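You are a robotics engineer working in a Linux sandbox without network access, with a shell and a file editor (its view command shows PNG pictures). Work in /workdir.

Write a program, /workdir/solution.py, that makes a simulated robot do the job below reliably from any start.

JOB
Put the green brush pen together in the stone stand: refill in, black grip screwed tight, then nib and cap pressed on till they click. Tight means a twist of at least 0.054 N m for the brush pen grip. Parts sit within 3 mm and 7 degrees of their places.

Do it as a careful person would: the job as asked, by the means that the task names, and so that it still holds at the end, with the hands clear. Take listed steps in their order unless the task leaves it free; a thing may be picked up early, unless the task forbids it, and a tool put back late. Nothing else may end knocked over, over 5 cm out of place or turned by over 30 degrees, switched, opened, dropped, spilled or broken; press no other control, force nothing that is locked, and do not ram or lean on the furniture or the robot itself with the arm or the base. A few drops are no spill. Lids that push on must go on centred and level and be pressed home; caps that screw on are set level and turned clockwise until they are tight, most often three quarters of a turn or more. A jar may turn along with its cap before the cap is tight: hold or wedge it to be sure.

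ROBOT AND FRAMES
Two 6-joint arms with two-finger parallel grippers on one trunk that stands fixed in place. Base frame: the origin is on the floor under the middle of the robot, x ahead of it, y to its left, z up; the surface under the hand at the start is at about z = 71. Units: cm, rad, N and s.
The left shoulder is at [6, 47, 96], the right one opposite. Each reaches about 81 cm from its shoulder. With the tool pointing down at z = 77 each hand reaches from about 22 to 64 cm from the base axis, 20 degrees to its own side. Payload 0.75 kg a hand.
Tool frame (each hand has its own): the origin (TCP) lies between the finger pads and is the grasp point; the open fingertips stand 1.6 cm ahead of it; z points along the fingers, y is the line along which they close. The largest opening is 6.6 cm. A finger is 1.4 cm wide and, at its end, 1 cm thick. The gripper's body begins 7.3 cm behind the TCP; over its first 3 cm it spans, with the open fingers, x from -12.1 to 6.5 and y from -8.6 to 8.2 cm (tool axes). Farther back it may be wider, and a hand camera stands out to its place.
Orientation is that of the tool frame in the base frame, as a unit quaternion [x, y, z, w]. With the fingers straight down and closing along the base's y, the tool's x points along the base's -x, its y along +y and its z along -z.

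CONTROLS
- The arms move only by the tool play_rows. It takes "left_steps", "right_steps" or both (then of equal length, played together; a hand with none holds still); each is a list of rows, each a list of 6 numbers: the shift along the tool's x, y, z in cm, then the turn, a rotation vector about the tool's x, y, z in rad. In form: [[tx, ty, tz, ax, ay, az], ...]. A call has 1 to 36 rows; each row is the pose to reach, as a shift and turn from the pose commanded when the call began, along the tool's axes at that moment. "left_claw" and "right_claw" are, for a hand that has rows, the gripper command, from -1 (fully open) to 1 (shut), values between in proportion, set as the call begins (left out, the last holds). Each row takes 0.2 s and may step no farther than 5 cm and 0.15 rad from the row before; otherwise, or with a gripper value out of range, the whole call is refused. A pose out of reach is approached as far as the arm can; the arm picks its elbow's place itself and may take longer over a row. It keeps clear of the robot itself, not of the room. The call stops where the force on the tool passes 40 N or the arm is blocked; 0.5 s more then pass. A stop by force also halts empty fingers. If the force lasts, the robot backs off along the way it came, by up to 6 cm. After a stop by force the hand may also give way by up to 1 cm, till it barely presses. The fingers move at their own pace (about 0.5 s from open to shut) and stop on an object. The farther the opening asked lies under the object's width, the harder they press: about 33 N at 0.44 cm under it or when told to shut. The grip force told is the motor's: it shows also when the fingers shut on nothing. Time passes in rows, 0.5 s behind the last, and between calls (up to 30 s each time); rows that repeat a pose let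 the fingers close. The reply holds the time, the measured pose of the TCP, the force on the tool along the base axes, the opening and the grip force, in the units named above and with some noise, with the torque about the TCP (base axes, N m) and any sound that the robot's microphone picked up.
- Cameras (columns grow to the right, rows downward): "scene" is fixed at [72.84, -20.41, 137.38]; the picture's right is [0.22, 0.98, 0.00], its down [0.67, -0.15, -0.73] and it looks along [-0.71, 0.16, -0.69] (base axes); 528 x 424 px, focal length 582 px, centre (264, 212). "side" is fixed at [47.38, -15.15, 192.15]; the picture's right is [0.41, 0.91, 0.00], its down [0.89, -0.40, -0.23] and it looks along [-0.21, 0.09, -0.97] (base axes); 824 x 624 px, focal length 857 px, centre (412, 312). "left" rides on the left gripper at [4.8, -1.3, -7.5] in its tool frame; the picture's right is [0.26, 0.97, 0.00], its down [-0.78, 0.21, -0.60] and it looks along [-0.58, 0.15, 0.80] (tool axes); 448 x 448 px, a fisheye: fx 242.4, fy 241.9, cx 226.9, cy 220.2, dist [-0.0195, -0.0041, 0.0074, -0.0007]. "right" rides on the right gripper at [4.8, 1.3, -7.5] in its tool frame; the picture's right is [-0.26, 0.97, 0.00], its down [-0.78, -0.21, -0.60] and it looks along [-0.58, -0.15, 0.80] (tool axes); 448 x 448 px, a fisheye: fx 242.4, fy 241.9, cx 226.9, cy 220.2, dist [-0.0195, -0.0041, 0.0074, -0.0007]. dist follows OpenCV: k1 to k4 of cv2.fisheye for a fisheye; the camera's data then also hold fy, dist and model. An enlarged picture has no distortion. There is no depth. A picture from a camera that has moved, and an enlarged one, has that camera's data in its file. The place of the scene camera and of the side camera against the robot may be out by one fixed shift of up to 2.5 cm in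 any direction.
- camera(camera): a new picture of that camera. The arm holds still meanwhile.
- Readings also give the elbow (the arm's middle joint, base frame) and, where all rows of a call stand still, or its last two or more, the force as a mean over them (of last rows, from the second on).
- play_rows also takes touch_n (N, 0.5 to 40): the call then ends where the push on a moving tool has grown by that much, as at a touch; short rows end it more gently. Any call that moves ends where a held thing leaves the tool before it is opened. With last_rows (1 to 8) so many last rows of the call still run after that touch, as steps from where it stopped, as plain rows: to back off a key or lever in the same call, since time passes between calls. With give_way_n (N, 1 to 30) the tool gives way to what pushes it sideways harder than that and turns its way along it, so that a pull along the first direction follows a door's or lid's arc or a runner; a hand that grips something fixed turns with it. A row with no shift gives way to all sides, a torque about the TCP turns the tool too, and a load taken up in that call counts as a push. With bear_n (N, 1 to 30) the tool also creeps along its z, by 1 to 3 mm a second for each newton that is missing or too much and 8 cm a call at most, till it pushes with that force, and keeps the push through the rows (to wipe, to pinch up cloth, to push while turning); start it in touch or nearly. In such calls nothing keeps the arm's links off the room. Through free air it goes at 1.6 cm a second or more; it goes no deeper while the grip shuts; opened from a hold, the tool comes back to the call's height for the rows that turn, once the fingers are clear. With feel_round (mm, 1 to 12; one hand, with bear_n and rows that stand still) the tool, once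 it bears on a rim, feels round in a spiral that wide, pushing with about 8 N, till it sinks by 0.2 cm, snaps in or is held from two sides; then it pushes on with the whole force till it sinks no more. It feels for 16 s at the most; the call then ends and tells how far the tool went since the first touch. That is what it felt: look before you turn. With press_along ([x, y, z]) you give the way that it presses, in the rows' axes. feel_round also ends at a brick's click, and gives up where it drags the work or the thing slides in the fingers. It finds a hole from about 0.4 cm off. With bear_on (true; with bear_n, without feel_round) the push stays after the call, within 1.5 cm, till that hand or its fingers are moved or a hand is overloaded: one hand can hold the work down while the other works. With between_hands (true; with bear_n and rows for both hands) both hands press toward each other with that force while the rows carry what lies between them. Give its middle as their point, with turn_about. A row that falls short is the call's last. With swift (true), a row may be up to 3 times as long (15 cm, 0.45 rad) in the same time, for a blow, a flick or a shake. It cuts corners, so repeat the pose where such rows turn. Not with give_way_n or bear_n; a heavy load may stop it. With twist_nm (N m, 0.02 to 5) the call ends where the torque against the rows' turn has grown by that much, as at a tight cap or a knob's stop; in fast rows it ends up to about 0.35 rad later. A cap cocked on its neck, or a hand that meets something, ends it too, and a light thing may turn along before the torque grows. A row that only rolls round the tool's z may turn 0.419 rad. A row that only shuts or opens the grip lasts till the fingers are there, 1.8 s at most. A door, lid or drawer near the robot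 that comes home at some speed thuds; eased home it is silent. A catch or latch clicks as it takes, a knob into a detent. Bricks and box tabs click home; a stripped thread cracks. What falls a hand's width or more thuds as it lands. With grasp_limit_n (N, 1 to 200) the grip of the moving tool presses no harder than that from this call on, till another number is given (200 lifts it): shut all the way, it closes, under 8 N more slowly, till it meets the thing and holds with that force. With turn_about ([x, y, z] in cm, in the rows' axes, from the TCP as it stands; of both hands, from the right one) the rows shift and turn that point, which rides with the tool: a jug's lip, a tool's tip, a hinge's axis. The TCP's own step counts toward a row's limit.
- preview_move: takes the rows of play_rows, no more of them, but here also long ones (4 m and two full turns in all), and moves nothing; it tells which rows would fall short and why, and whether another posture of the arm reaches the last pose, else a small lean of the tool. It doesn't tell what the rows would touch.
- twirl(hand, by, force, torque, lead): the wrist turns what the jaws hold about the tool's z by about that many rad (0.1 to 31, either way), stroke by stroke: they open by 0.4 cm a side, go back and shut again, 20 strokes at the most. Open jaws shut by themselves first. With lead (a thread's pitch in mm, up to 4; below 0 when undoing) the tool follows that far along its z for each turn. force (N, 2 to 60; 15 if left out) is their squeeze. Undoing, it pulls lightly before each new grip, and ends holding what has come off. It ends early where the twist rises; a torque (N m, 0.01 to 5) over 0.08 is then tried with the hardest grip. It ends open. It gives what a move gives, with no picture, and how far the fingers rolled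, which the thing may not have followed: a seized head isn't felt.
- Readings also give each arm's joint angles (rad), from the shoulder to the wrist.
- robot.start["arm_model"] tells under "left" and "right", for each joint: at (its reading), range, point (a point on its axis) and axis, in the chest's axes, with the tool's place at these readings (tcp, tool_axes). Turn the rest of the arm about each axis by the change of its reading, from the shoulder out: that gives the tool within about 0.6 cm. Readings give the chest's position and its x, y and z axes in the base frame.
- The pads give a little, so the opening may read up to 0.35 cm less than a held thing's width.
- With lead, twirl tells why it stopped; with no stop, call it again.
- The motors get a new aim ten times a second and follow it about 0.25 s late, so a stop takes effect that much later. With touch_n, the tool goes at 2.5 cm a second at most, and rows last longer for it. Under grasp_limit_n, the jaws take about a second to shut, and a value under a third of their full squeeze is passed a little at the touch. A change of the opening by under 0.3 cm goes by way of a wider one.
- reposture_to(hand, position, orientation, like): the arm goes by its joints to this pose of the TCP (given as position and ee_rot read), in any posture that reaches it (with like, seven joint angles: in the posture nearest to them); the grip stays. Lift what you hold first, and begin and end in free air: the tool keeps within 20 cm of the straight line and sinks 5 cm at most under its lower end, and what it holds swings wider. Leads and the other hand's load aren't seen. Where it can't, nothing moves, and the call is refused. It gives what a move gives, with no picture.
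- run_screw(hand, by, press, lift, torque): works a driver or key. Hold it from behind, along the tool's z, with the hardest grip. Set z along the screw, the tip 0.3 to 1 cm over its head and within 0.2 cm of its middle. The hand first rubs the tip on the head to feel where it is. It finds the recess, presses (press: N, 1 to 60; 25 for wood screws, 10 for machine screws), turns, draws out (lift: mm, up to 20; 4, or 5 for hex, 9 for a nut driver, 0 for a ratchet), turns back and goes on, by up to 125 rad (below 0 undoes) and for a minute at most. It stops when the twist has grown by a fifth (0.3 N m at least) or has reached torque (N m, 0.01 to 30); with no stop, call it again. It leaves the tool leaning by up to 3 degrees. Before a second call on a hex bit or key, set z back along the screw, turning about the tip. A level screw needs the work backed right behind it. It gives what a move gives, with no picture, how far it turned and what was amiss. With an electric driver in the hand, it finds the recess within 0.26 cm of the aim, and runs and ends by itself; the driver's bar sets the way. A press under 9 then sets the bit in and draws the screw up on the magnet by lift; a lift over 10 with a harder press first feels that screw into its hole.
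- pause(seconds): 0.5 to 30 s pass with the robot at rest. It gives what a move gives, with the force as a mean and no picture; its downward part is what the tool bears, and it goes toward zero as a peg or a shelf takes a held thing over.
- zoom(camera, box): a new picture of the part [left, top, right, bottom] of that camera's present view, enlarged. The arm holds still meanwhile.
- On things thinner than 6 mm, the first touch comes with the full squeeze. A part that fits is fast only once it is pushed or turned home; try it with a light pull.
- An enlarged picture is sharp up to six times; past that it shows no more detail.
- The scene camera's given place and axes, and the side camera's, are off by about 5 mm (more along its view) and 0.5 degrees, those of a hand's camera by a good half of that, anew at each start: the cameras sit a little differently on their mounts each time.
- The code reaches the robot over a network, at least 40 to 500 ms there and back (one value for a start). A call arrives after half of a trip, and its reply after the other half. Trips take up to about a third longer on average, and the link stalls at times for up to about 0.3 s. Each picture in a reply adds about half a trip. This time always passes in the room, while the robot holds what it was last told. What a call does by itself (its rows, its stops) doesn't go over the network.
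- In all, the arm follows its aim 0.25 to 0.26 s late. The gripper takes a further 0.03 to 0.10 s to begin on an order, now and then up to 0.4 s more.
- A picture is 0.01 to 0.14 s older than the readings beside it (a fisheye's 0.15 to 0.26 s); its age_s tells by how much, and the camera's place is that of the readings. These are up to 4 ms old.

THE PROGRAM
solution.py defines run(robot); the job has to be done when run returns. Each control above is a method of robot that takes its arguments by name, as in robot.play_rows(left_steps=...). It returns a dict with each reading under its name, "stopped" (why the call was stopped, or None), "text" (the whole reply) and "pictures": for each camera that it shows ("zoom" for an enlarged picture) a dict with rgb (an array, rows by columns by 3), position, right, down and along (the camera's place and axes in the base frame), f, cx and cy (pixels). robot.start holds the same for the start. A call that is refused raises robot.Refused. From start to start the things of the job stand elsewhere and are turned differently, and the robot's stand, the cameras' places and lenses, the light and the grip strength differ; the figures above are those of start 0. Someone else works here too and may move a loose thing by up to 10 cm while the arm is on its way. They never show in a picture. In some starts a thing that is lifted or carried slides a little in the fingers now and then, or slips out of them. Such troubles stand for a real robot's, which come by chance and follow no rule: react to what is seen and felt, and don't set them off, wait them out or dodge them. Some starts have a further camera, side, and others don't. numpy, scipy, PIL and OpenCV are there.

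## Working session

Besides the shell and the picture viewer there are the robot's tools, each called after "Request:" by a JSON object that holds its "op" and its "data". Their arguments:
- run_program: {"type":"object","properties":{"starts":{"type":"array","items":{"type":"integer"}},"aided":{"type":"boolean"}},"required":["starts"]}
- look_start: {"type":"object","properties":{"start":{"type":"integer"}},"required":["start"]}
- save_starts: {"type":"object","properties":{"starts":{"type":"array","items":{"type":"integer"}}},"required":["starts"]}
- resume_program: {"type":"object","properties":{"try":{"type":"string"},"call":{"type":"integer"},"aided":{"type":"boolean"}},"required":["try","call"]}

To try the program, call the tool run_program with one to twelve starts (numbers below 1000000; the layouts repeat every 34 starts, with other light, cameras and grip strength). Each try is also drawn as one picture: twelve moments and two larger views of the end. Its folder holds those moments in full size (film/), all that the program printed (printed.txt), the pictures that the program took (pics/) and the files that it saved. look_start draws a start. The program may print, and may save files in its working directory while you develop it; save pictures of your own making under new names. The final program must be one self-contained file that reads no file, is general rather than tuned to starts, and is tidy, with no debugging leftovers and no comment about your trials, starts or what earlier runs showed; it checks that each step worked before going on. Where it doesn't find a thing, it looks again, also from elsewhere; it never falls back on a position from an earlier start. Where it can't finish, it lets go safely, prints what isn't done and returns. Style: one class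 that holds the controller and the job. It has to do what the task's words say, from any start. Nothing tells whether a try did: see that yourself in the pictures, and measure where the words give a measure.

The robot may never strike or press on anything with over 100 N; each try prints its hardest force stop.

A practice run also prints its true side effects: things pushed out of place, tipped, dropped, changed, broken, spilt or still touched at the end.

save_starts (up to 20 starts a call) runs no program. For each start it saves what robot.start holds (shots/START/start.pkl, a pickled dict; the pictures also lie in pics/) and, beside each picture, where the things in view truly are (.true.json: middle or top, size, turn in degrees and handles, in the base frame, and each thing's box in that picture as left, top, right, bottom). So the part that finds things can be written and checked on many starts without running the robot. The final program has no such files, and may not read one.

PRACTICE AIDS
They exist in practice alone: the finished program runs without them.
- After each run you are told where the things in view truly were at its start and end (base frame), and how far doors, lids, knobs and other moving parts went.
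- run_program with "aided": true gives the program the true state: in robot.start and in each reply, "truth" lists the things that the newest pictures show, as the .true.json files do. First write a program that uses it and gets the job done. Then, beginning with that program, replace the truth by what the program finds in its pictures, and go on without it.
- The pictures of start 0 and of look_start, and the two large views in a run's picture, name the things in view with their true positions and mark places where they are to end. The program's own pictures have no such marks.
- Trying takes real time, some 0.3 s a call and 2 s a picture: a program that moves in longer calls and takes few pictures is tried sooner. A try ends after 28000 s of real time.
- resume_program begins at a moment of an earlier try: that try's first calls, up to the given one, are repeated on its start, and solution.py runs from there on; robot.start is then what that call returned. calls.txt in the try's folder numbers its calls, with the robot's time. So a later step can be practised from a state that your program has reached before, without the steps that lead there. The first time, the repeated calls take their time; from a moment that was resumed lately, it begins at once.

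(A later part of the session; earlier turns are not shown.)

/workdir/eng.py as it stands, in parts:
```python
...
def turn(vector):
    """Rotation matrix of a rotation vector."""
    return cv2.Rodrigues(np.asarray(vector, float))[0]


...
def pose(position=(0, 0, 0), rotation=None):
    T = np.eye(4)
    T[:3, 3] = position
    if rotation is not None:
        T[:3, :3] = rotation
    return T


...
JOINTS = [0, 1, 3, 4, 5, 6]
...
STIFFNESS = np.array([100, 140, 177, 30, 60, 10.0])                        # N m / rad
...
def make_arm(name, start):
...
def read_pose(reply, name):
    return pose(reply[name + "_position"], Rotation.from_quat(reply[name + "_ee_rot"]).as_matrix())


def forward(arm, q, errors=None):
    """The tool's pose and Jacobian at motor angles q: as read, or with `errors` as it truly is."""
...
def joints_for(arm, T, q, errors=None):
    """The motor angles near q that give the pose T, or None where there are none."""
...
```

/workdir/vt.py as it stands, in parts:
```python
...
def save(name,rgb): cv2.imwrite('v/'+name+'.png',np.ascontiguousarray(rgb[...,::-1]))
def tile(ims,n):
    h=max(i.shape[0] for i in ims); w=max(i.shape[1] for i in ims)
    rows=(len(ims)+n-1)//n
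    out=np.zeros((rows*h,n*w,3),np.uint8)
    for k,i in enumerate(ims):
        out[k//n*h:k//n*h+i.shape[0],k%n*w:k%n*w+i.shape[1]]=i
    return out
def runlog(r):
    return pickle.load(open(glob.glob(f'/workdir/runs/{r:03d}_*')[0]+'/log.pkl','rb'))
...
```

```bash
cd /workdir && cat devx.py x1.py vt.py
```

```text
# dev wrapper: logging, overlays, checkpoints
import pickle,os,sys,time
np.set_printoptions(precision=2,suppress=True,linewidth=190)
def overlay(view,eye,scene,names,k=1,reach=3):
    im=cv2.resize(view.rgb,None,fx=k,fy=k,interpolation=cv2.INTER_CUBIC)
    im=np.clip((im/255.)**.75*290,0,255).astype(np.uint8)
    e=visible_edges(view,eye,scene,names)
    if len(e.owner)==0: return im
    at,w=find_edges(view,e,reach)
    for p,a,ww in zip(e.pixels,at,w):
        c=(0,255,255) if ww>0.3 and abs(a)<1.2 else (255,0,0)
        cv2.circle(im,tuple(np.round(((p+0.5)*k-0.5)*16).astype(int)),10,c,-1,cv2.LINE_AA,4)
    return im
class Dbg(PenAssembly):
    def __init__(s,robot,state=None):
        s.n=0; s.log=[('start',{},robot.start)]; s.truth={t['name']:t for t in robot.start.get('truth',[])}
        os.makedirs('ov',exist_ok=True); os.makedirs('st',exist_ok=True)
        if state:
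            d=pickle.load(open(state,'rb')); first=d.pop('first'); s.__dict__.update(d)
            now=robot.start
            class R:
                start=first; Refused=robot.Refused
                def __getattr__(_,k): return getattr(robot,k)
            s.robot=R()
        else: super().__init__(robot)
    def keep(s,tag=''):
        d={k:v for k,v in s.__dict__.items() if k not in('robot','log')}; d['first']=s.robot.start
        pickle.dump(d,open(f'st/{s.n}.pkl','wb')); print('== state',s.n,tag,flush=True)
    def call(s,control,**kw):
        r=super().call(control,**kw); s.n+=1
        s.log.append((control,kw,r))
        for t in r.get('truth',[]): s.truth[t['name']]=t
        if 'left_position' in r:
            extra=[l for l in r['text'].split('\n') if not l.startswith(('left_','right_','chest','clock')) and 'joints allow' not in l]
            if extra or r['stopped']: print(s.n,'!!',control,r['stopped'],extra,flush=True)
        return r
    def rel(s,T): return inverse(s.places['stand'])@T
    def follow(s,arm,path,*a,**kw):
        q0=arm.q.copy(); ok=super().follow(arm,path,*a,**kw)
        g=gap(s.tool(arm),forward(arm,path[-1],arm.errors)[0])
        print(s.n,arm.name[0],'mv',len(path),'by',gap(forward(arm,path[-1])[0],forward(arm,q0)[0])[:3],'miss',g[:3],'dq',np.round((arm.q-path[-1])*1e3).astype(int),'F',arm.force,'w',arm.width,flush=True)
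        return ok
    def measure(s,views,loose=None,*a,**kw):
        before={h:s.tool(x) for h,x in s.arms.items()}; t=time.process_time()
        r=super().measure(views,loose,*a,**kw)
        txt=' '.join(f'{c[0]}.{b}={v[0]}/{v[1]}' for (c,b),v in r.tally.items())
        print(s.n,'see','ok' if r.good else 'BAD',txt,f'{time.process_time()-t:.1f}s')
        for h in sorted({v.camera for v in views}):
            g=gap(s.tool(s.arms[h]),before[h])
            if np.abs(g[:3]).max()>.04 or np.abs(g[3:]).max()>.2*DEG: print('     ',h,'corr',g[:3],g[3:]/DEG)
        for n in (loose or {}):
            T=s.rel(s.place_of(n)); print('     ',n,T[:3,3],'tilt',T[:2,2]/DEG,end='')
            for x in s.arms.values():
                if x.holds==n: print(' tips at',apply(inverse(x.grasp),[TIP_X,0,TIP_Z]),'axis in tool',x.grasp[:2,2]/DEG,end='')
            print(flush=True)
        sc=s.scene(); names=[k for k in sc if isinstance(k,str)]
        cv2.imwrite(f'ov/{s.n:03d}.jpg',np.hstack([overlay(v,s.tool(s.arms[v.camera])@s.arms[v.camera].mount,sc,names) for v in views])[...,::-1],[1,92])
        return r
    def dump(s): pickle.dump(s.log,open('log.pkl','wb'))
def run(robot):
    d=Dbg(robot)
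    try: go(d)
    finally: d.dump()
def go(d):
    b=np.array(d.truth['brush pen barrel']['centre']); W=pose([b[0],b[1],75.6]); o=W[:3,3]
    d.places={'stand':W,**{n:W@pose(v) for n,v in HOLES.items()}}
    for h,a in d.arms.items():
        m=a.mount; print(h,d.calibrate_mount(a,[make_view(d.robot.start['pictures'][h],h)]),gap(a.mount,m))
    for h,a in d.arms.items():
        hd=d.bearing(a,o); way=np.array([np.cos(hd),np.sin(hd),0])
        for back,z,lean,sw in ((17,20,10,0),(15,13,28,20*(1 if h=='left' else -1))):
            d.go(a,pose(o-back*way+[0,0,z],tool_axes(hd+sw*DEG,lean*DEG)))
            d.measure([d.shoot(a)])
    d.keep()
    a=d.arms['left']; w=d.arms['right']
    p=apply(d.places['refill'],[0,0,9.0]); T=d.pinch_pose(p,d.bearing(a,p),20*DEG)
    d.go(a,nudge(T,[0,0,4,0,0,0]),width=3.0); d.measure([d.shoot(a)],{'refill':(.05,.02)})
    p=apply(d.places['refill'],[0,0,9.0]); T=d.pinch_pose(p,d.bearing(a,p),20*DEG)
    d.go(a,T,pace=.8); d.settle(a,T,[TIP_X,0,TIP_Z])
    d.measure([d.shoot(a),d.shoot(w,p,6)],{'refill':(.05,.02)})
    p=apply(d.places['refill'],[0,0,9.0]); T=d.pinch_pose(p,d.bearing(a,p),20*DEG)
    d.settle(a,T,[TIP_X,0,TIP_Z])
    d.keep('before close')
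    d.set_width(a,0,grasp_limit_n=15); print('width',a.width,d.reply['left_grip_force'])
    d.set_width(a,0); print('width',a.width,d.reply['left_grip_force'])
    a.holds='refill'; a.grasp=inverse(d.tool(a))@d.places.pop('refill')
    d.measure([d.shoot(a),d.shoot(w,p,6)],{'refill':(.1,.03)})
    d.go(a,nudge(d.tool(a),[0,0,3.5,0,0,0]),pace=.4,learn=False)
    d.go(a,nudge(d.tool(a),[0,0,7,0,0,0]),pace=1.5)
    d.measure([d.shoot(a)],{'refill':(.1,.03)})
    top=apply(d.places['barrel'],[0,0,9.16])
    def aim(h):
        P=d.place_of('refill'); Tt=d.tool(a); top=apply(d.places['barrel'],[0,0,9.16+h])
        R=align(P[:3,2],d.places['barrel'][:3,2])
        return pose(top+R@(Tt[:3,3]-P[:3,3]),R@Tt[:3,:3])
    G=aim(1.0); print('posture',d.posture(a,G))
    d.go(w,d.watch_pose(w,top,[G,aim(-8)])); d.measure([d.shoot(w)])
    d.go(a,G,pace=1.5)
    d.keep('over barrel')
    for h in (1.0,.35,.35):
        d.measure([d.shoot(a,top+[0,0,1],6),d.shoot(w,top+[0,0,2],7)],{'refill':(.1,.03),'barrel':(.03,.01)})
        d.settle(a,aim(.35),a.grasp[:3,3],within=.03)
    d.keep('aligned')
    d.follow(a,d.fine_path(a,d.place_of('refill')[:3,3],np.array([0,0,-1.5]),.1),learn=False)
    d.measure([d.shoot(a,top+[0,0,1],6),d.shoot(w,top+[0,0,2],7)],{'refill':(.1,.03),'barrel':(.03,.01)})
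    for h in (-4,-7):
        d.go(a,aim(h),pace=.3,learn=False)
        d.measure([d.shoot(a,top+[0,0,1],6),d.shoot(w,top+[0,0,2],7)],{'refill':(.1,.03),'barrel':(.03,.01)})
    d.keep('deep')
    d.set_width(a,3); d.places['refill']=d.place_of('refill'); a.holds=None
    d.go(a,nudge(d.tool(a),[0,0,3,0,0,0]),pace=1)
    d.measure([d.shoot(a,top+[0,0,1],6),d.shoot(w,top+[0,0,1],5)],{'refill':((.1,.1,1),.03),'barrel':(.03,.01)},reaches=(14,10,6,3,2))
    print(d.truth['ink refill'])
    d.keep('end')
import pickle,json,glob,cv2,numpy as np
def load(s):
    return pickle.load(open(f'shots/{s}/start.pkl','rb'))
def truth(s,cam):
    return {t['name']:t for t in json.load(open(f'shots/{s}/pics/000_{cam}.true.json'))['things']}
def save(name,rgb): cv2.imwrite('v/'+name+'.png',np.ascontiguousarray(rgb[...,::-1]))
def tile(ims,n):
    h=max(i.shape[0] for i in ims); w=max(i.shape[1] for i in ims)
    rows=(len(ims)+n-1)//n
    out=np.zeros((rows*h,n*w,3),np.uint8)
    for k,i in enumerate(ims):
        out[k//n*h:k//n*h+i.shape[0],k%n*w:k%n*w+i.shape[1]]=i
    return out
def runlog(r):
    return pickle.load(open(glob.glob(f'/workdir/runs/{r:03d}_*')[0]+'/log.pkl','rb'))
def pics(L):
    return [(i,k,p) for i,(n,kw,r) in enumerate(L) if i>0 for k,p in r['pictures'].items()]
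def lab(im,t):
    im=im.copy(); cv2.putText(im,str(t),(3,14),0,0.5,(255,255,0),1); return im
```

Request:
{"op": "run_program", "data": {"starts": [11], "aided": true}}

```text
start 11: the program ran to its end; ended at 121 s after 62 calls; force stops 0; side effects: none; picture: runs/007_start11/film.png
truly, at the start (base frame, cm): ink refill middle [39.0, 7.6, 78.2], turned -90.0 degrees; brush pen grip middle [39.0, -7.0, 77.1], turned -90.0 degrees; brush nib middle [39.0, 3.0, 76.3], turned -90.0 degrees; green brush pen cap middle [39.0, -11.6, 77.4], turned -90.0 degrees; brush pen barrel middle [39.0, -2.0, 77.4], turned -90.0 degrees; stone pen stand middle [37.0, -2.0, 73.3], turned -90.0 degrees; sponge middle [62.0, 14.0, 72.6]
truly, at the end (base frame, cm): ink refill middle [39.0, -2.0, 78.1], turned -78.0 degrees; brush pen grip middle [39.0, -7.0, 77.1], turned -90.0 degrees; brush nib middle [39.0, 3.0, 76.3], turned -90.0 degrees; green brush pen cap middle [39.0, -11.6, 77.4], turned -90.0 degrees; brush pen barrel middle [39.0, -2.0, 77.4], turned -90.0 degrees; stone pen stand middle [37.0, -2.0, 73.3], turned -90.0 degrees; sponge middle [62.0, 14.0, 72.6]; grey rollerball pen middle [68.4, -13.5, 71.5], turned -92.0 degrees; broad pen nib middle [62.6, -23.4, 71.4], turned to 0.0 degrees (shut 0.0, open 2.0); olive gel pen middle [68.3, -17.1, 71.4], turned -94.0 degrees; long double marker cap middle [65.2, -21.7, 71.6], turned 81.0 degrees; thick black marker middle [68.2, -19.7, 71.8], turned -97.0 degrees; grey twin-tip pen middle [68.7, -24.4, 71.4], turned -100.0 degrees; peach gel pen middle [69.6, -23.5, 71.5], turned -99.0 degrees; black brush pen middle [72.3, -21.6, 71.5], turned -98.0 degrees; black double marker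 middle [71.7, -22.8, 71.5], turned -99.0 degrees
truly, parts that move: left table drawer slides from 0 (shut) to 280 (open) mm: 0 at the start, 0 to 0 on the way, 0 at the end; broad pen nib turns from 0 (shut) to 2 (open) degrees: 0 at the start, 0 to 0 on the way, 0 at the end
el=67/150 l.grip=59/86 l.refill=129/165 r.barrel=89/125 r.refill=128/168 0.4s
      refill [0.   0.05 6.82] tilt [-0.55  0.82] tips at [ 0.08 -0.07  9.04] axis in tool [-18.58  -0.39]
      barrel [ 0.    0.01 -2.8 ] tilt [-0.06  0.02]
44 l mv 1 by [ 0.   -0.03 -0.11] miss [ 0.04 -0.09  0.01] dq [ 0  2 -3 -1 -2  2] F [ 3.6 -5.6  0.4] w 0.9
45 l mv 1 by [-0.04  0.07 -0.03] miss [-0.05  0.09  0.13] dq [ 0 -3  0  0  6 -1] F [-4.3  6.2 -3.1] w 0.9
46 l mv 1 by [ 0.06 -0.09 -0.12] miss [-0.05  0.09  0.11] dq [ 0 -3  0  0  6  0] F [-3.   4.  -2.4] w 0.9
47 l mv 1 by [ 0.06 -0.09 -0.11] miss [-0.02  0.02  0.22] dq [ 0 -1 -7 -1 10  2] F [ 2.9 -4.3  0.1] w 0.9
48 l mv 1 by [ 0.04 -0.05 -0.22] miss [ 0.08 -0.05  0.16] dq [  0   3 -11  -2   9   0] F [-3.5  4.6 -3.4] w 0.9
49 l mv 1 by [-0.05  0.01 -0.16] miss [-0.02  0.02  0.04] dq [ 0  3 -8  2 10 -2] F [-7.1  9.3 -5. ] w 0.9
== state 49 aligned
50 l mv 16 by [ 0.09 -0.12 -1.51] miss [ 0.04 -0.    0.12] dq [-1 -1 -1  1  1 -2] F [-0.8  0.7 -1.8] w 0.9
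52 see ok l.stand=73/73 l.barrel=65/154 l.grip=58/85 l.refill=104/147 r.barrel=85/112 r.refill=137/155 0.5s
      refill [-0.04  0.08  5.35] tilt [ 1.18 -0.78] tips at [-0.01 -0.04  9.04] axis in tool [-19.27   0.07]
      barrel [ 0.    0.01 -2.81] tilt [-0.09  0.08]
53 l mv 10 by [-0.15  0.13 -2.99] miss [ 0.06 -0.08  0.02] dq [-1  0  0  2 -5  3] F [  8.5 -10.5  -0.2] w 0.9
55 see ok l.stand=76/76 l.barrel=75/155 l.grip=74/93 l.refill=84/105 r.barrel=80/113 r.refill=123/128 0.5s
      refill [ 0.01 -0.07  2.38] tilt [0.15 0.21] tips at [ 0.   -0.06  9.04] axis in tool [-19.58   0.14]
      barrel [ 0.01  0.02 -2.8 ] tilt [0.17 0.06]
56 l mv 11 by [ 0.05  0.08 -3.02] miss [ 0.02 -0.18  0.25] dq [ 2 -2 -4 -3 -1  1] F [-3.9  5.3 -2.8] w 0.89
58 see ok l.stand=77/78 l.barrel=97/159 l.grip=77/94 l.refill=45/63 r.barrel=80/109 r.refill=54/56 0.5s
      refill [ 0.03 -0.09 -0.42] tilt [ 0.03 -0.36] tips at [ 0.03 -0.08  9.04] axis in tool [-20.16  -0.2 ]
      barrel [ 0.01  0.02 -2.8 ] tilt [-0.15 -0.43]
== state 58 deep
60 l mv 4 by [-0.05 -0.03  3.  ] miss [0.03 0.04 0.03] dq [ 0 -1  0 -3  0  6] F [-7.2  9.1 -3.7] w 2.99
62 see ok l.stand=74/74 l.barrel=72/153 l.grip=67/88 l.refill=23/88 r.barrel=107/134 r.refill=28/101 0.7s
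      refill [ 0.01 -0.07 -0.43] tilt [-0.3   0.81]
      barrel [ 0.    0.03 -2.8 ] tilt [-0.19  0.12]
{'name': 'ink refill', 'centre': [39.0, -2.0, 78.1], 'size': [1.0, 1.0, 10.0], 'yaw': -78.0, 'tilt': 0, 'foot_top_z': [73.1, 83.1]}
== state 62 end
```

```bash
cd /workdir && cat runs/007_start11/printed.txt; ls runs/007_start11 runs/007_start11/ov
```

```text
left True [-0.09 -0.17 -0.06  0.   -0.    0.  ]
right True [-0.02 -0.    0.03  0.   -0.   -0.  ]
1 l mv 9 by [-4.    0.64 -5.01] miss [-0.13  0.14  0.03] dq [ 2 -7  8 -3 -2  1] F [-3.8  6.  -5.9] w 6.62
2 see ok l.stand=99/100 l.barrel=56/64 l.refill=37/42 l.nib=26/30 l.grip=24/28 l.cap=15/22 1.0s
      left corr [ 0.41  0.53 -0.24] [ 2.01 -1.85 -0.91]
3 l mv 5 by [ 1.07 -2.04 -6.88] miss [0.08 0.07 0.22] dq [-1 -5  0 -4  4  6] F [-0.2  2.1 -2.4] w 6.62
4 see ok l.stand=159/161 l.barrel=28/34 l.refill=46/48 l.nib=25/34 1.0s
      left corr [ 0.06 -0.22  0.02] [ 0.08 -0.17  0.18]
5 r mv 9 by [  2.25  -4.39 -11.39] miss [-0.02 -0.08  0.21] dq [-3 -7  2  5  1 -4] F [-1.  -1.3 -2.2] w 6.58
6 see ok r.stand=124/125 r.barrel=53/54 r.refill=29/34 r.nib=27/31 r.grip=29/29 r.cap=29/29 1.0s
      right corr [-0.67  0.42  0.65] [ 3.79  2.55 -2.34]
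7 r mv 4 by [ 1.56  1.81 -7.58] miss [0.04 0.08 0.06] dq [-1  0 -1  0 -4 -1] F [-0.2 -1.1 -2. ] w 6.58
8 see ok r.stand=157/159 r.barrel=38/47 r.grip=30/30 r.cap=30/35 0.9s
      right corr [-0.07 -0.13 -0.08] [0.08 0.08 0.04]
== state 8 
9 l mv 4 by [ 8.25 -2.78 -1.03] miss [-0.04 -0.04  0.02] dq [ 1 -1  1  1 -2  2] F [-3.   3.4 -2.5] w 2.99
10 see ok l.stand=172/172 l.barrel=38/43 l.refill=49/58 l.nib=32/34 l.grip=13/14 l.cap=6/6 0.2s
      left corr [-0.15 -0.14  0.03] [0.24 0.32 0.05]
      refill [-0.   9.6 -2.4] tilt [-0.05  0.16]
11 l mv 6 by [ 0.26  0.28 -4.04] miss [0.16 0.03 0.07] dq [-4  0 -1  5 -1 -6] F [ 5.9 -6.7  0.4] w 2.99
12 l mv 1 by [-0.15 -0.02 -0.02] miss [-0.16  0.03 -0.04] dq [ 0  0 -1  7  9 -7] F [-2.8  0.2 -0.4] w 2.99
13 l mv 1 by [ 0.16 -0.03  0.04] miss [0.04 0.01 0.02] dq [-1  0  0  1 -2 -1] F [-4.   3.8 -1.5] w 2.99
15 see BAD l.stand=186/191 l.barrel=8/9 l.refill=65/66 l.nib=35/42 l.grip=1/1 0.4s
      refill [-0.   9.6 -2.4] tilt [-0.05  0.16]
== state 15 before close
width 0.9 13.5
width 0.9 13.6
19 see BAD l.stand=190/191 l.barrel=25/29 l.nib=39/42 l.grip=6/8 l.cap=1/1 l.refill=53/54 0.4s
      refill [-0.   9.6 -2.4] tilt [-0.05  0.16] tips at [0.05 0.02 9.09] axis in tool [-19.31  -0.44]
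20 l mv 9 by [-0.06 -0.05  3.49] miss [-0.03 -0.05 -0.26] dq [ 1  7 -3  2  1 -5] F [ 5.5 -8.6 -2. ] w 0.9
21 l mv 5 by [-0.12 -0.1   6.99] miss [-0.03  0.04 -0.14] dq [ 1  2  0 -4  2  6] F [ 1.9 -1.7 -0.8] w 0.9
22 see ok l.stand=157/163 l.barrel=50/63 l.nib=34/35 l.grip=16/22 l.cap=23/24 l.refill=61/75 0.3s
      refill [-0.01  9.69  7.7 ] tilt [-0.1  -0.22] tips at [ 0.   -0.03  9.1 ] axis in tool [-19.06  -0.7 ]
posture [0.97 0.63 1.09 0.03 1.07 0.1 ]
23 r mv 5 by [-8.45  5.03 -5.32] miss [ 0.23  0.13 -0.05] dq [ -2   7  -5 -16   3  14] F [ 0.2 -2.7 -0.9] w 6.58
24 see ok r.stand=94/107 r.barrel=36/47 r.nib=28/32 r.grip=28/30 r.cap=20/25 r.refill=39/44 0.9s
      right corr [-0.02  0.26 -0.05] [ 0.22 -0.31  0.08]
25 l mv 7 by [ 0.02 -9.66 -0.39] miss [-0.   -0.1   0.04] dq [  1   5 -10  -1   7   0] F [-1.7  1.2 -0.4] w 0.9
== state 25 over barrel
27 see ok l.stand=67/67 l.barrel=60/150 l.grip=55/84 l.refill=121/154 r.barrel=87/125 r.refill=89/150 0.5s
      left corr [ 0.07 -0.07  0.  ] [-0.05  0.08  0.  ]
      refill [-0.02 -0.18  7.47] tilt [0.22 0.09] tips at [ 0.04 -0.03  9.03] axis in tool [-19.01  -0.5 ]
      barrel [ 0.    0.01 -2.8 ] tilt [-0.02  0.18]
28 l mv 3 by [ 0.05  0.07 -0.77] miss [ 0.07 -0.06  0.06] dq [ 0  2 -4 -1  1  1] F [ 5.7 -8.2  3. ] w 0.9
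29 l mv 1 by [-0.06  0.05 -0.03] miss [ 0.03 -0.01  0.03] dq [ 0  0 -1 -2  0 -1] F [-1.   3.2 -1.2] w 0.9
30 l mv 1 by [-0.04  0.   -0.01] miss [ 0.04 -0.01  0.02] dq [ 0  0 -1 -2 -1  0] F [-0.3  1.6 -0.9] w 0.9
31 l mv 1 by [-0.04  0.01 -0.01] miss [0.02 0.01 0.01] dq [ 0  1 -2 -2  3  1] F [-5.5  9.8 -3. ] w 0.9
32 l mv 1 by [-0.02 -0.02  0.  ] miss [ 0.02 -0.01  0.11] dq [ 0  0 -4 -2  4  0] F [0.3 0.4 0. ] w 0.9
33 l mv 1 by [-0.01 -0.02 -0.19] miss [-0.    0.01 -0.  ] dq [ 0  1 -3 -1  4  0] F [ 3.4 -5.8  2. ] w 0.9
35 see ok l.stand=70/70 l.barrel=60/150 l.grip=55/85 l.refill=116/168 r.barrel=85/124 r.refill=131/169 0.5s
      refill [0.01 0.05 6.68] tilt [ 0.77 -1.16] tips at [ 0.02 -0.03  9.05] axis in tool [-19.27  -0.3 ]
      barrel [ 0.    0.01 -2.8 ] tilt [-0.06  0.25]
36 l mv 1 by [-0.15  0.28  0.03] miss [ 0.   -0.   -0.69] dq [-1 12 -1  4 -2 -3] F [ 4.8 -8.6 -1. ] w 0.9
37 l mv 3 by [0.01 0.01 0.7 ] miss [-0.01  0.03 -0.53] dq [ 0 10 -3 -1  3 -1] F [  7.3 -11.1  -0.6] w 0.9
38 l mv 2 by [ 0.01 -0.04  0.54] miss [-0.05  0.05 -0.29] dq [ 0  4  1 -1  2  2] F [-1.7  3.  -4.3] w 0.9
39 l mv 2 by [ 0.05 -0.04  0.29] miss [0.03 0.02 0.13] dq [ 0 -2 -1 -2  2  0] F [-0.1  0.2 -2.2] w 0.9
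40 l mv 1 by [-0.02 -0.03 -0.13] miss [-0.06  0.07  0.08] dq [ 0 -3  1  1  3 -3] F [ 1.6 -2.6 -0.4] w 0.9
41 l mv 1 by [ 0.05 -0.06  0.03] miss [0.   0.01 0.02] dq [ 0 -1  0  0  0  0] F [ 5.2 -5.5  1.1] w 0.9
43 see ok l.stand=71/71 l.barrel=67/150 l.grip=59/86 l.refill=129/165 r.barrel=89/125 r.refill=128/168 0.4s
      refill [0.   0.05 6.82] tilt [-0.55  0.82] tips at [ 0.08 -0.07  9.04] axis in tool [-18.58  -0.39]
      barrel [ 0.    0.01 -2.8 ] tilt [-0.06  0.02]
44 l mv 1 by [ 0.   -0.03 -0.11] miss [ 0.04 -0.09  0.01] dq [ 0  2 -3 -1 -2  2] F [ 3.6 -5.6  0.4] w 0.9
45 l mv 1 by [-0.04  0.07 -0.03] miss [-0.05  0.09  0.13] dq [ 0 -3  0  0  6 -1] F [-4.3  6.2 -3.1] w 0.9
46 l mv 1 by [ 0.06 -0.09 -0.12] miss [-0.05  0.09  0.11] dq [ 0 -3  0  0  6  0] F [-3.   4.  -2.4] w 0.9
47 l mv 1 by [ 0.06 -0.09 -0.11] miss [-0.02  0.02  0.22] dq [ 0 -1 -7 -1 10  2] F [ 2.9 -4.3  0.1] w 0.9
48 l mv 1 by [ 0.04 -0.05 -0.22] miss [ 0.08 -0.05  0.16] dq [  0   3 -11  -2   9   0] F [-3.5  4.6 -3.4] w 0.9
49 l mv 1 by [-0.05  0.01 -0.16] miss [-0.02  0.02  0.04] dq [ 0  3 -8  2 10 -2] F [-7.1  9.3 -5. ] w 0.9
== state 49 aligned
50 l mv 16 by [ 0.09 -0.12 -1.51] miss [ 0.04 -0.    0.12] dq [-1 -1 -1  1  1 -2] F [-0.8  0.7 -1.8] w 0.9
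52 see ok l.stand=73/73 l.barrel=65/154 l.grip=58/85 l.refill=104/147 r.barrel=85/112 r.refill=137/155 0.5s
      refill [-0.04  0.08  5.35] tilt [ 1.18 -0.78] tips at [-0.01 -0.04  9.04] axis in tool [-19.27   0.07]
      barrel [ 0.    0.01 -2.81] tilt [-0.09  0.08]
53 l mv 10 by [-0.15  0.13 -2.99] miss [ 0.06 -0.08  0.02] dq [-1  0  0  2 -5  3] F [  8.5 -10.5  -0.2] w 0.9
55 see ok l.stand=76/76 l.barrel=75/155 l.grip=74/93 l.refill=84/105 r.barrel=80/113 r.refill=123/128 0.5s
      refill [ 0.01 -0.07  2.38] tilt [0.15 0.21] tips at [ 0.   -0.06  9.04] axis in tool [-19.58   0.14]
      barrel [ 0.01  0.02 -2.8 ] tilt [0.17 0.06]
56 l mv 11 by [ 0.05  0.08 -3.02] miss [ 0.02 -0.18  0.25] dq [ 2 -2 -4 -3 -1  1] F [-3.9  5.3 -2.8] w 0.89
58 see ok l.stand=77/78 l.barrel=97/159 l.grip=77/94 l.refill=45/63 r.barrel=80/109 r.refill=54/56 0.5s
      refill [ 0.03 -0.09 -0.42] tilt [ 0.03 -0.36] tips at [ 0.03 -0.08  9.04] axis in tool [-20.16  -0.2 ]
      barrel [ 0.01  0.02 -2.8 ] tilt [-0.15 -0.43]
== state 58 deep
60 l mv 4 by [-0.05 -0.03  3.  ] miss [0.03 0.04 0.03] dq [ 0 -1  0 -3  0  6] F [-7.2  9.1 -3.7] w 2.99
62 see ok l.stand=74/74 l.barrel=72/153 l.grip=67/88 l.refill=23/88 r.barrel=107/134 r.refill=28/101 0.7s
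      refill [ 0.01 -0.07 -0.43] tilt [-0.3   0.81]
      barrel [ 0.    0.03 -2.8 ] tilt [-0.19  0.12]
{'name': 'ink refill', 'centre': [39.0, -2.0, 78.1], 'size': [1.0, 1.0, 10.0], 'yaw': -78.0, 'tilt': 0, 'foot_top_z': [73.1, 83.1]}
== state 62 end
runs/007_start11:
calls.txt
film
film.png
log.pkl
ov
pics
printed.txt
solution.py
st

runs/007_start11/ov:
002.jpg
004.jpg
006.jpg
008.jpg
010.jpg
015.jpg
019.jpg
022.jpg
024.jpg
027.jpg
035.jpg
043.jpg
052.jpg
055.jpg
058.jpg
062.jpg
```

View /workdir/runs/007_start11/film.png

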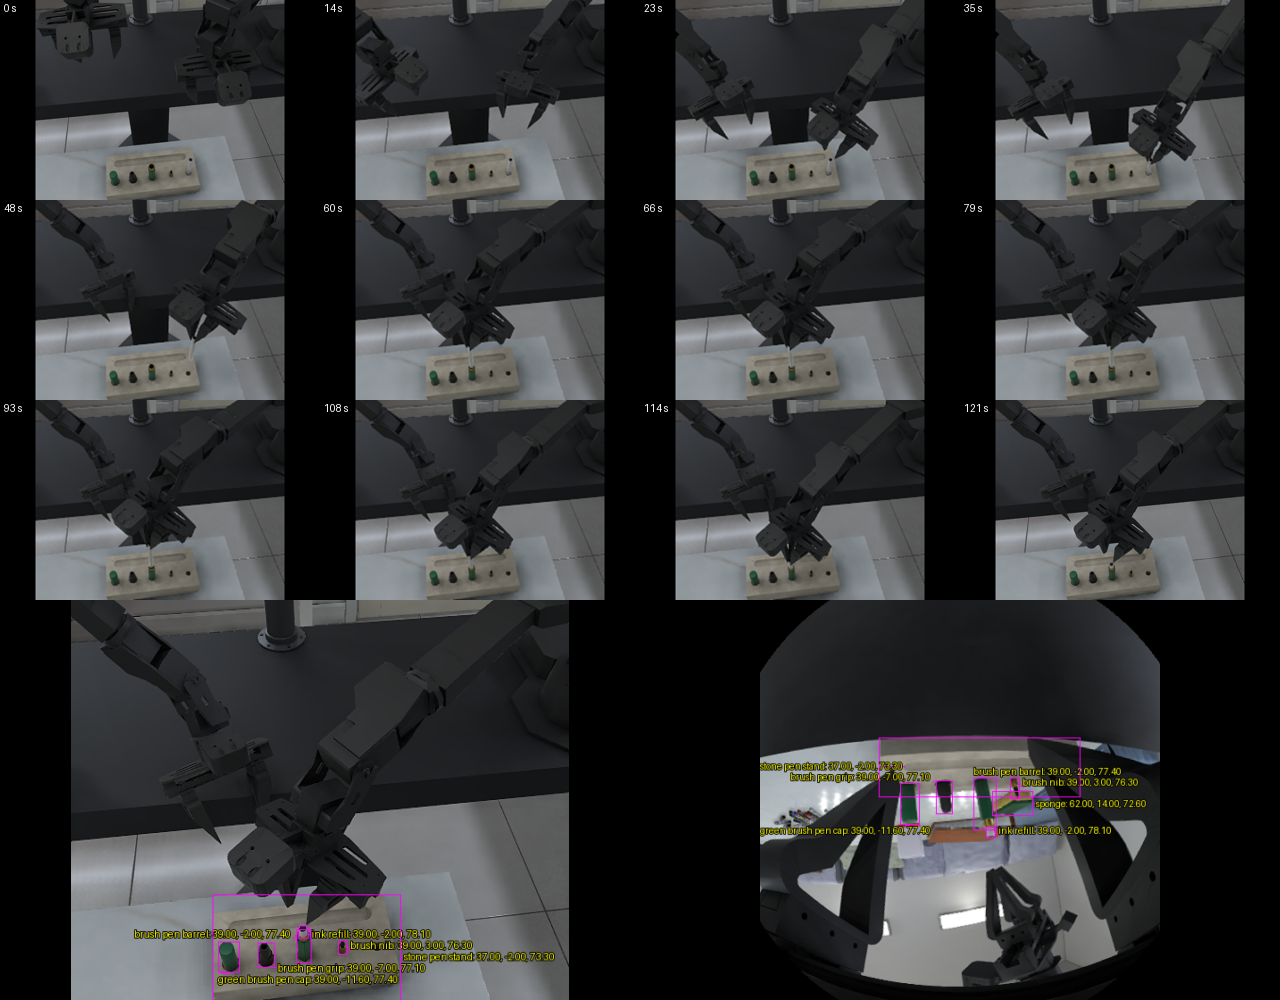

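```bash
cd /workdir && python3 -c "
import cv2,numpy as np
from vt import *
ims=[cv2.imread(f'runs/007_start11/ov/{n:03d}.jpg')[...,::-1] for n in (15,35,43,52,58,62)]
save('t',tile(ims,2))
"
```

```text
(no output)
```

View /workdir/v/t.png

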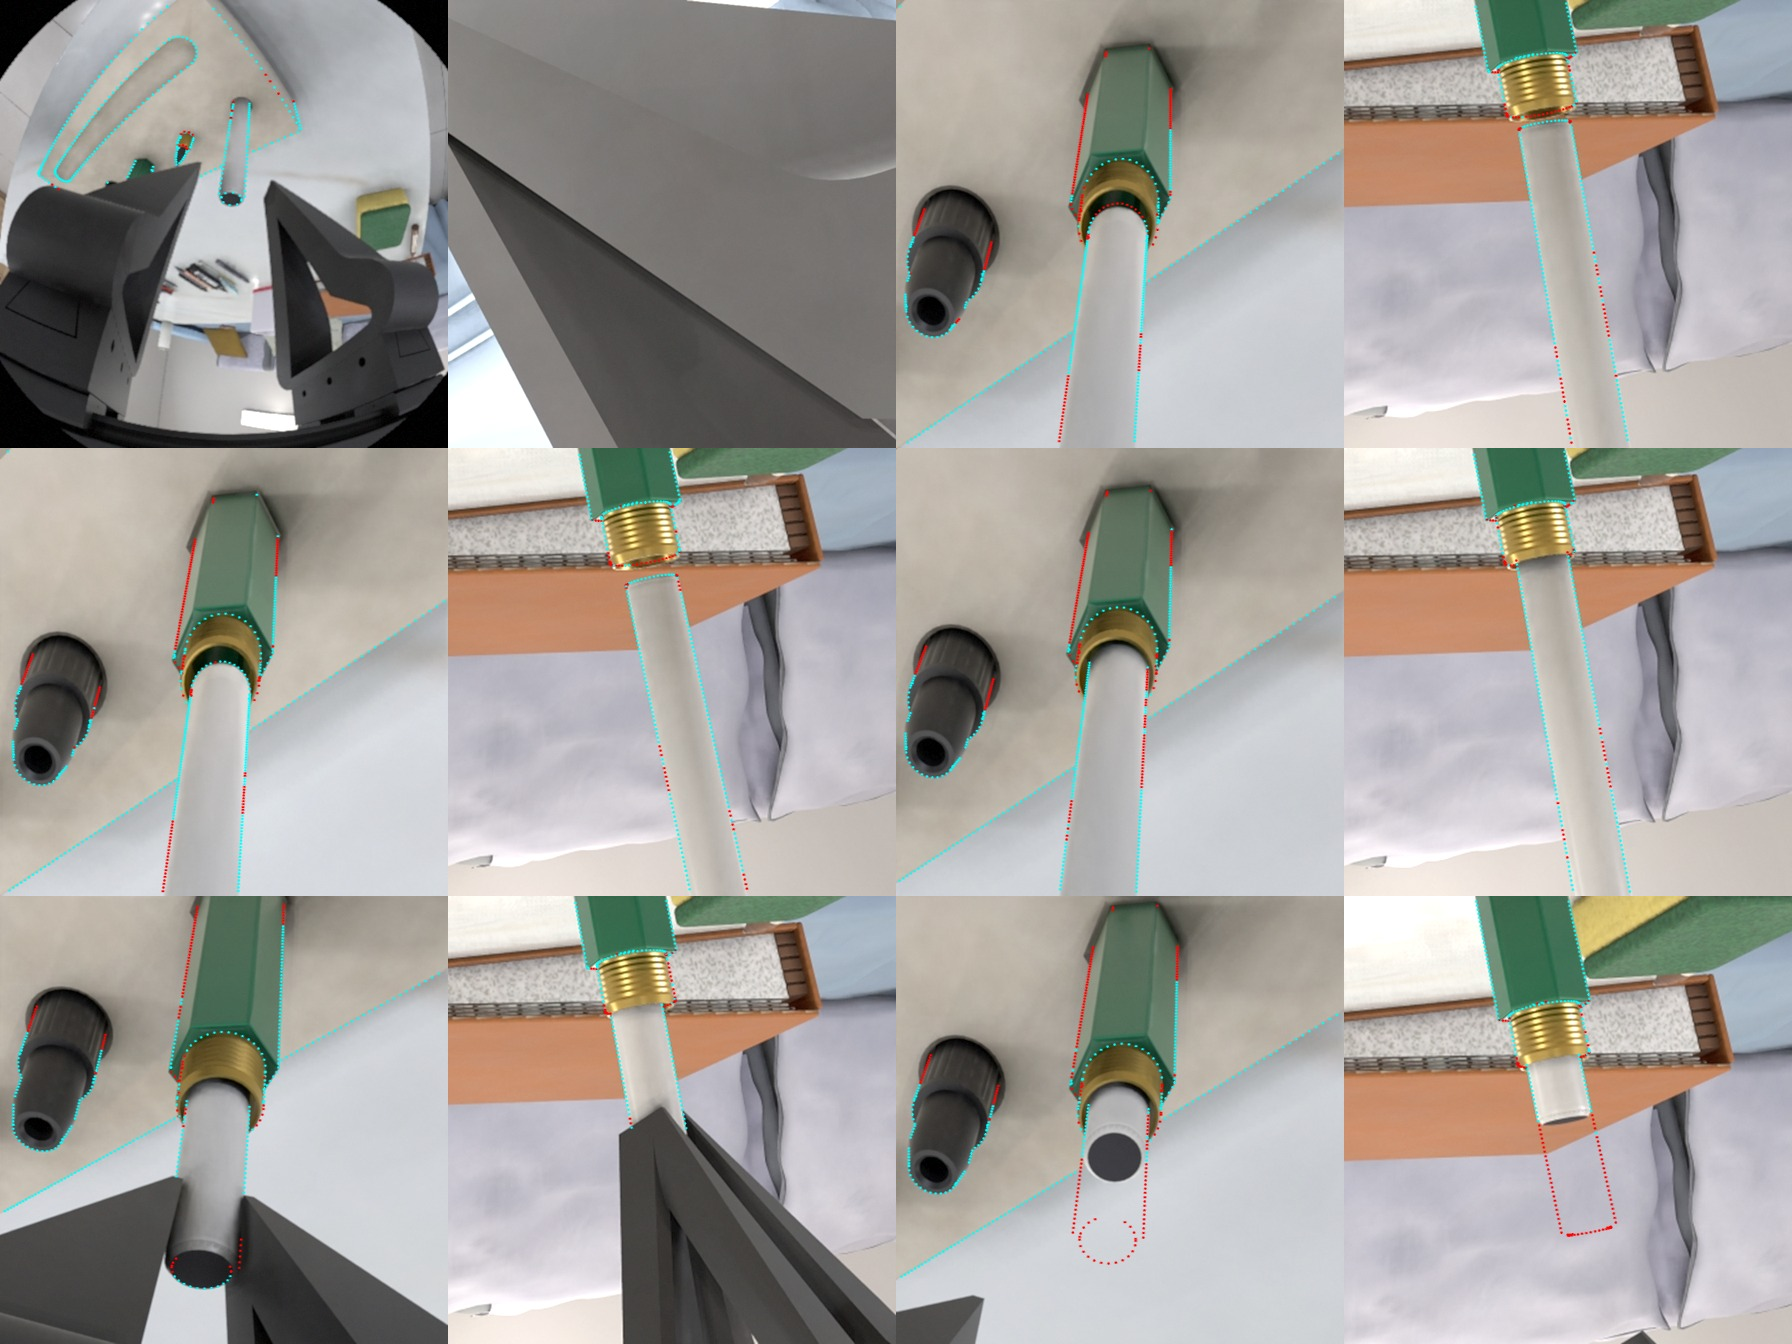

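```bash
cd /workdir && cat > an1.py <<'E'
import sys
from eng import *
from vt import runlog
np.set_printoptions(precision=1,suppress=True,linewidth=200)
L=runlog(int(sys.argv[1])); h=sys.argv[2]
st=L[0][2]; arm=make_arm(h,st)
cmd=arm.command; q=np.array(st[h+'_joint angles'])[JOINTS]; qc=q.copy()
for i,(n,kw,r) in enumerate(L):
    if n!='play_rows': continue
    q0=q
    q=joints_for(arm,read_pose(r,h),np.array(r[h+'_joint angles'])[JOINTS])
    if h+'_steps' not in kw:
        print(i,'   other  moved',(q-q0)*1e3); continue
    rows=kw[h+'_steps']
    qs=[]
    for row in rows:
        T=cmd@pose(row[:3],turn(row[3:])); qc=joints_for(arm,T,qc); qs.append(qc)
    cmd=T
    T,J=forward(arm,q); F=np.array(r[h+'_ft_force']); M=np.array(r[h+'_wrist_torque'])
    tau=-J.T@np.r_[F/100,M-np.cross(.2*T[:3,2],F)]
    print(i,len(rows),'t',r['clock'],'moved',(q-q0)*1e3,'lead run',(qs[-2]-q)*1e3,'end',(qs[-1]-q)*1e3,'tau/K',tau/STIFFNESS*1e3)
E
python3 an1.py 7 left; grep -n "" runs/007_start11/calls.txt | head -5; python3 -c "
from vt import *
L=runlog(7)
print(L[36][2]['text']); print(L[16][2]['text'])"
```

```text
1 14 t 4.1 moved [  66.7 -191.9  453.7   -3.  -452.  -911. ] lead run [  1.5 -17.2   0.8   6.6  -2.6  -5.2] end [-2.  -0.2 -8.2  3.1  2.4 -0.7] tau/K [  0.8  -4.2 -11.6  -3.2   5.2  -2.8]
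3 10 t 8.6 moved [  81.4   43.8  266.  -364.1 -560.8  758.1] lead run [ 3.5 15.2  4.9  0.1 -7.4 -1.9] end [ 0.5 -0.1 -2.   4.4 -3.  -6.5] tau/K [ 2.9 -3.7 -4.5 -1.4  2.2 -3.9]
5    other  moved [ 0.1 -0.3 -0.5 -4.  -0.   5.2]
7    other  moved [-0.7 -0.7  0.9  3.3 -2.2 -4.9]
9 9 t 22.3 moved [-195.9  246.4 -387.9  423.5  205.9 -767.9] lead run [ -4.5  13.6 -10.2   4.6   6.9  -6.6] end [-1.2 -3.  -3.3  1.2  1.6 -3.5] tau/K [-0.4 -2.3 -5.7  1.1  5.1  3.2]
11 11 t 26.2 moved [ -10.3   65.5   44.     9.2 -118.   -24.5] lead run [-0.2 13.4  6.3  0.1 -4.1 -0.2] end [ 3.4 -3.4 -1.  -3.1  1.7  3.4] tau/K [ 0.5 -5.3  7.3 -2.9 -5.5 -7.1]
12 6 t 28.4 moved [ 0.3  0.3 -1.2 18.  13.5 -6.8] lead run [ 0.2 -4.  -0.8 -4.7 -3.2  6. ] end [ 0.2 -4.  -0.8 -6.8 -8.5  6. ] tau/K [-9.  -2.2 -4.   1.2 -4.5  2.4]
13 6 t 30.5 moved [-0.9 -0.4  0.4 -7.3 -8.6 -1.3] lead run [ 1.3 -3.3 -2.5 -2.7 -3.3  0.5] end [ 1.3 -3.3 -2.5 -1.6 -0.2  0.5] tau/K [-2.  -0.2 -5.8  1.7  4.6  1.3]
16 3 t 34.4 moved [-0.6  0.3 -2.2  1.4  3.8 -1.4] lead run [ 1.9 -3.6 -0.2 -3.  -4.   1.9] end [ 1.9 -3.6 -0.2 -3.  -4.   1.9] tau/K [ 1.3 -5.4  3.3 -4.  -6.4 -8.3]
17 3 t 35.8 moved [-0.1 -0.   0.4  0.1 -0.4 -0.3] lead run [ 2.  -3.6 -0.7 -3.2 -3.6  2.2] end [ 2.  -3.6 -0.7 -3.2 -3.6  2.2] tau/K [ 2.3 -4.8  2.6 -2.3 -5.2 -3.7]
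20 14 t 41.1 moved [  0.6 -53.3 -35.4  -0.4  93.7  -2.1] lead run [ -0.1 -27.7  -6.4  -4.1   0.2   6.4] end [ -0.1 -10.7   1.2  -2.8  -2.5   4.2] tau/K [ -7.1 -14.8   4.4   3.4  -3.1   6.1]
21 10 t 44.0 moved [   1.2  -90.5 -104.    -7.3  199.    11. ] lead run [ -0.7 -23.1  -9.7   1.7  -0.6  -4.6] end [-0.7 -6.1 -2.1  2.9 -3.3 -6.8] tau/K [ 1.3 -7.8 -1.7 -1.5 -5.2 -2.5]
23    other  moved [-0.5 -0.7 -0.6  1.5 -1.2 -1.2]
25 12 t 53.1 moved [ 118.7  284.8 -462.8  -43.1  181.3  133.3] lead run [ 1.8  8.6  0.4  0.5 -6.9  0.8] end [-0.8 -8.9  8.   0.8 -9.2 -0.9] tau/K [-3.3 -0.9 -2.5  2.  -4.  -2.9]
28 8 t 57.2 moved [-0.  14.7 -4.5 -5.9  0.4  0.8] lead run [ 0.2  9.2  5.   0.9 -3.4 -1.9] end [ 0.2 -7.1  5.   1.3 -2.3 -1.9] tau/K [ 0.5 -2.6  5.5 -2.9 -5.9 -3.7]
29 6 t 59.3 moved [ 0.2  0.  -0.7 -0.5  3.5 -1.4] lead run [-0.  -5.9  1.2  2.1  0.8  0.3] end [-0.  -5.9  1.2  1.8 -1.5  0.3] tau/K [ 5.6  1.2 -1.2 -3.   4.7 -7. ]
30 6 t 61.4 moved [ 0.1  0.3 -0.8 -0.   0.6  0.1] lead run [ 0.1 -6.2  1.3  2.9  1.2 -1.3] end [ 0.1 -6.2  1.3  2.1 -1.1 -1.3] tau/K [ 3.1  0.6 -0.1 -1.7  5.2  1.5]
31 6 t 63.5 moved [ 0.4  0.9 -2.1 -0.9  4.   0.7] lead run [-0.2 -6.7  2.6  4.4 -1.6 -1.9] end [-0.2 -6.7  2.6  3.2 -4.1 -1.9] tau/K [ 5.   3.8 -6.  -2.7  5.3 -2.2]
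32 6 t 65.6 moved [ 0.3  0.4 -4.4 -0.2  4.   0.5] lead run [-0.2 -6.2  4.8  4.9 -8.5 -1.6] end [-0.2 -6.2  4.8  3.1 -6.2 -1.6] tau/K [ 2.4 -1.  -1.  -2.2 -2.8 -1.6]
33 6 t 67.7 moved [ 0.1  4.6 -2.7  0.3  2.5  0. ] lead run [ 0.   8.8  3.2  4.8 -7.7 -1.2] end [ 0.  -7.2  3.2  2.6 -5.4 -1.2] tau/K [-2.1 -2.2  3.3 -3.4 -5.  -5.7]
36 6 t 71.5 moved [ -1.8 -21.7  65.    4.4 -61.7  -1.6] lead run [ -0.9 -34.3   6.3   0.7  -4.3   3.7] end [  1.3 -18.7   1.2  -1.7  -1.1   1.9] tau/K [ -4.7 -14.3   1.5   2.7   0.1   3.7]
37 8 t 73.9 moved [ 0.1 -1.7 -2.7 -1.7  5.6 -1. ] lead run [  0.1 -37.2   3.4   0.5  -2.9   0.6] end [  0.1 -19.1   3.4   2.9  -5.6   0.6] tau/K [ -1.  -17.8   2.3   2.3  -2.4   1.3]
38 7 t 76.2 moved [ 0.5 -4.7  0.8  0.2  1.   2.3] lead run [ -0.3 -36.2  -0.1   5.1  -6.9  -2.7] end [ -0.3 -15.5  -0.1   2.7  -4.1  -2.7] tau/K [  1.9 -10.   -6.5  -3.6   4.9  -6.7]
39 7 t 78.6 moved [-0.  -6.4 -1.1 -2.6 -0.6  0.1] lead run [  0.2 -32.3   1.7   1.5  -7.   -0.5] end [  0.2 -10.6   1.7   3.9  -4.2  -0.5] tau/K [ 0.2 -6.5 -2.7 -3.8  3.1 -3.8]
40 6 t 80.8 moved [-0.1 -0.3  1.4  2.7  2.5 -2.9] lead run [ 0.2 12.  -0.7  3.6 -9.4  2.5] end [ 0.2 -9.3 -0.7  1.2 -6.2  2.5] tau/K [-1.  -6.7 -1.2 -3.5 -4.1 -1.6]
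41 6 t 82.8 moved [-0.1 -0.6  0.5 -0.3 -4.2 -0.1] lead run [  0.3 -10.6   0.2  -0.4  -5.7  -0.3] end [  0.3 -10.6   0.2   1.8  -2.4  -0.3] tau/K [ 6.3 -6.6  2.3 -2.  -5.1 -3.6]
44 6 t 86.6 moved [ 0.4  3.8 -2.6  0.3 -4.1  2. ] lead run [-0.2  9.1  3.3  4.7 -3.7 -2.4] end [ -0.2 -12.9   3.3   2.5  -0.5  -2.4] tau/K [-0.8 -5.5  3.  -3.4  1.3 -4.4]
45 6 t 88.7 moved [-0.1 -3.   0.  -0.3 10.5 -0.8] lead run [ 0.2 -8.7  0.7 -0.4 -5.5  0.4] end [ 0.2 -8.7  0.6  1.8 -8.2  0.4] tau/K [-0.  -3.6 -7.9 -3.1 -1.6 -6.2]
46 6 t 90.9 moved [ 0.   0.1  0.2  0.  -0.3 -0. ] lead run [  0.2  12.5   0.4   4.2 -10.4  -0.4] end [ 0.2 -9.   0.4  2.  -7.8 -0.4] tau/K [-0.7 -3.5 -5.7 -4.8 -0.7 -9.6]
47 6 t 93.0 moved [ 0.3  1.9 -7.  -0.4  4.6  1.6] lead run [ -0.2  11.8   7.6   4.6 -18.   -2. ] end [ -0.2 -10.4   7.6   2.4 -13.9  -2. ] tau/K [ 0.1 -7.3  0.2 -3.8 -4.1 -6.3]
48 6 t 95.0 moved [ -0.1   7.3 -11.2  -1.8   5.4  -0.3] lead run [  0.2   8.3  11.9   1.2 -20.2  -0. ] end [  0.2 -14.   11.9   3.4 -14.5  -0. ] tau/K [-1.6 -5.5 -6.8 -3.3  1.3 -3.4]
49 6 t 97.1 moved [-0.4  5.4 -7.5  3.9 11.7 -1.6] lead run [ 0.6  7.1  8.2  2.  -9.9  1.2] end [  0.6 -14.4   8.2  -0.2 -15.6   1.2] tau/K [-3.1 -3.2 -9.8 -4.1  5.1 -5.4]
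50 21 t 102.3 moved [ -0.8  25.6  -1.1   0.7 -12.5  -2.5] lead run [  1.    9.8   1.8   0.4 -11.6   2.1] end [  1.  -11.    1.8   0.5  -5.8   2.1] tau/K [-1.2 -6.3 -3.8 -3.3 -1.5 -5.3]
53 15 t 108.0 moved [   5.1    4.8  100.1  -14.7 -134.2   18.3] lead run [ 3.3  8.2  5.9 -2.7 -5.6 -0.4] end [  1.1 -12.6   0.6  -1.    0.2  -3. ] tau/K [  6.1 -12.4   5.6  -4.1  -1.7  -4.7]
56 16 t 113.8 moved [  1.7  35.3  34.   -6.8 -73.9   5.6] lead run [-2.2 10.3  9.8  2.4 -9.7  1. ] end [ -1.9 -10.5   4.4   4.1  -3.9  -1.5] tau/K [-1.3 -4.  -6.5  2.9  5.3  1.8]
59 3 t 117.2 moved [-2.4  0.1 -1.2  6.8  1.1 -5.1] lead run [  0.5 -10.6   5.7  -2.7  -5.    3.6] end [  0.5 -10.6   5.7  -2.7  -5.    3.6] tau/K [ 1.9 -3.2 -5.3  1.9  5.3  2.5]
60 9 t 119.8 moved [  0.2 -37.3 -38.3  -0.8  75.6   1.3] lead run [ -0.  -32.3  -5.1   6.4   0.1  -8.5] end [ -0.  -11.5   0.2   4.8  -5.7  -6. ] tau/K [-4.2 -2.  -9.9 -2.5  4.7 -5. ]
1:1 4.1 s play_rows
2:2 4.5 s camera
3:3 8.6 s play_rows
4:4 9.0 s camera
5:5 13.9 s play_rows
clock: 71.5
left_position: [38.82, -1.94, 92.41]
left_ee_rot: [0.413, 0.893, -0.1, 0.146]
left_ft_force: [4.8, -8.6, -1.0]
left_wrist_torque: [0.04, -0.07, -0.01]
left_gripper_width: 0.9
left_grip_force: 13.5
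left_joint angles: [0.974, 0.632, 0.0, 1.126, 0.023, 1.03, 0.099]
left_elbow: [18.71, 28.38, 116.49]
right_position: [22.41, -8.58, 83.15]
right_ee_rot: [-0.233, 0.916, 0.055, 0.32]
right_ft_force: [0.8, -0.3, -1.5]
right_wrist_torque: [0.0, -0.03, 0.02]
right_gripper_width: 6.58
right_grip_force: 0.0
right_joint angles: [1.417, 0.328, 0.0, 2.149, -1.159, 0.6, 1.888]
right_elbow: [8.37, -31.78, 122.63]
left joints allow a turn about the tool's z of: [3.142, -2.967]
chest position: [-0.01, -0.02, 96.0]
chest axes: [[1.0, 0.0, 0.0], [0.0, 1.0, 0.0], [0.0, 0.0, 1.0]]
clock: 34.4
left_position: [39.09, 7.72, 84.07]
left_ee_rot: [0.401, 0.897, -0.097, 0.157]
left_ft_force: [3.9, -4.1, 0.0]
left_mean force: [1.21, -1.05, -0.25]
left_wrist_torque: [0.2, 0.35, 0.02]
left_gripper_width: 0.9
left_grip_force: 13.5
left_joint angles: [0.853, 0.49, 0.0, 1.681, 0.075, 0.602, -0.04]
left_elbow: [18.86, 32.2, 119.59]
right_position: [30.58, -13.88, 88.38]
right_ee_rot: [-0.315, 0.916, 0.045, 0.243]
right_ft_force: [-0.3, -0.6, -1.5]
right_mean force: [0.22, 0.24, -1.7]
right_wrist_torque: [0.13, -0.03, 0.07]
right_gripper_width: 6.58
right_grip_force: 0.1
right_joint angles: [1.052, 0.124, 0.0, 2.138, -0.536, 0.503, 0.812]
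right_elbow: [10.97, -38.58, 125.14]
left joints allow a turn about the tool's z of: [2.967, -2.967]
chest position: [-0.01, -0.02, 96.0]
chest axes: [[1.0, 0.0, 0.0], [0.0, 1.0, 0.0], [0.0, 0.0, 1.0]]
```

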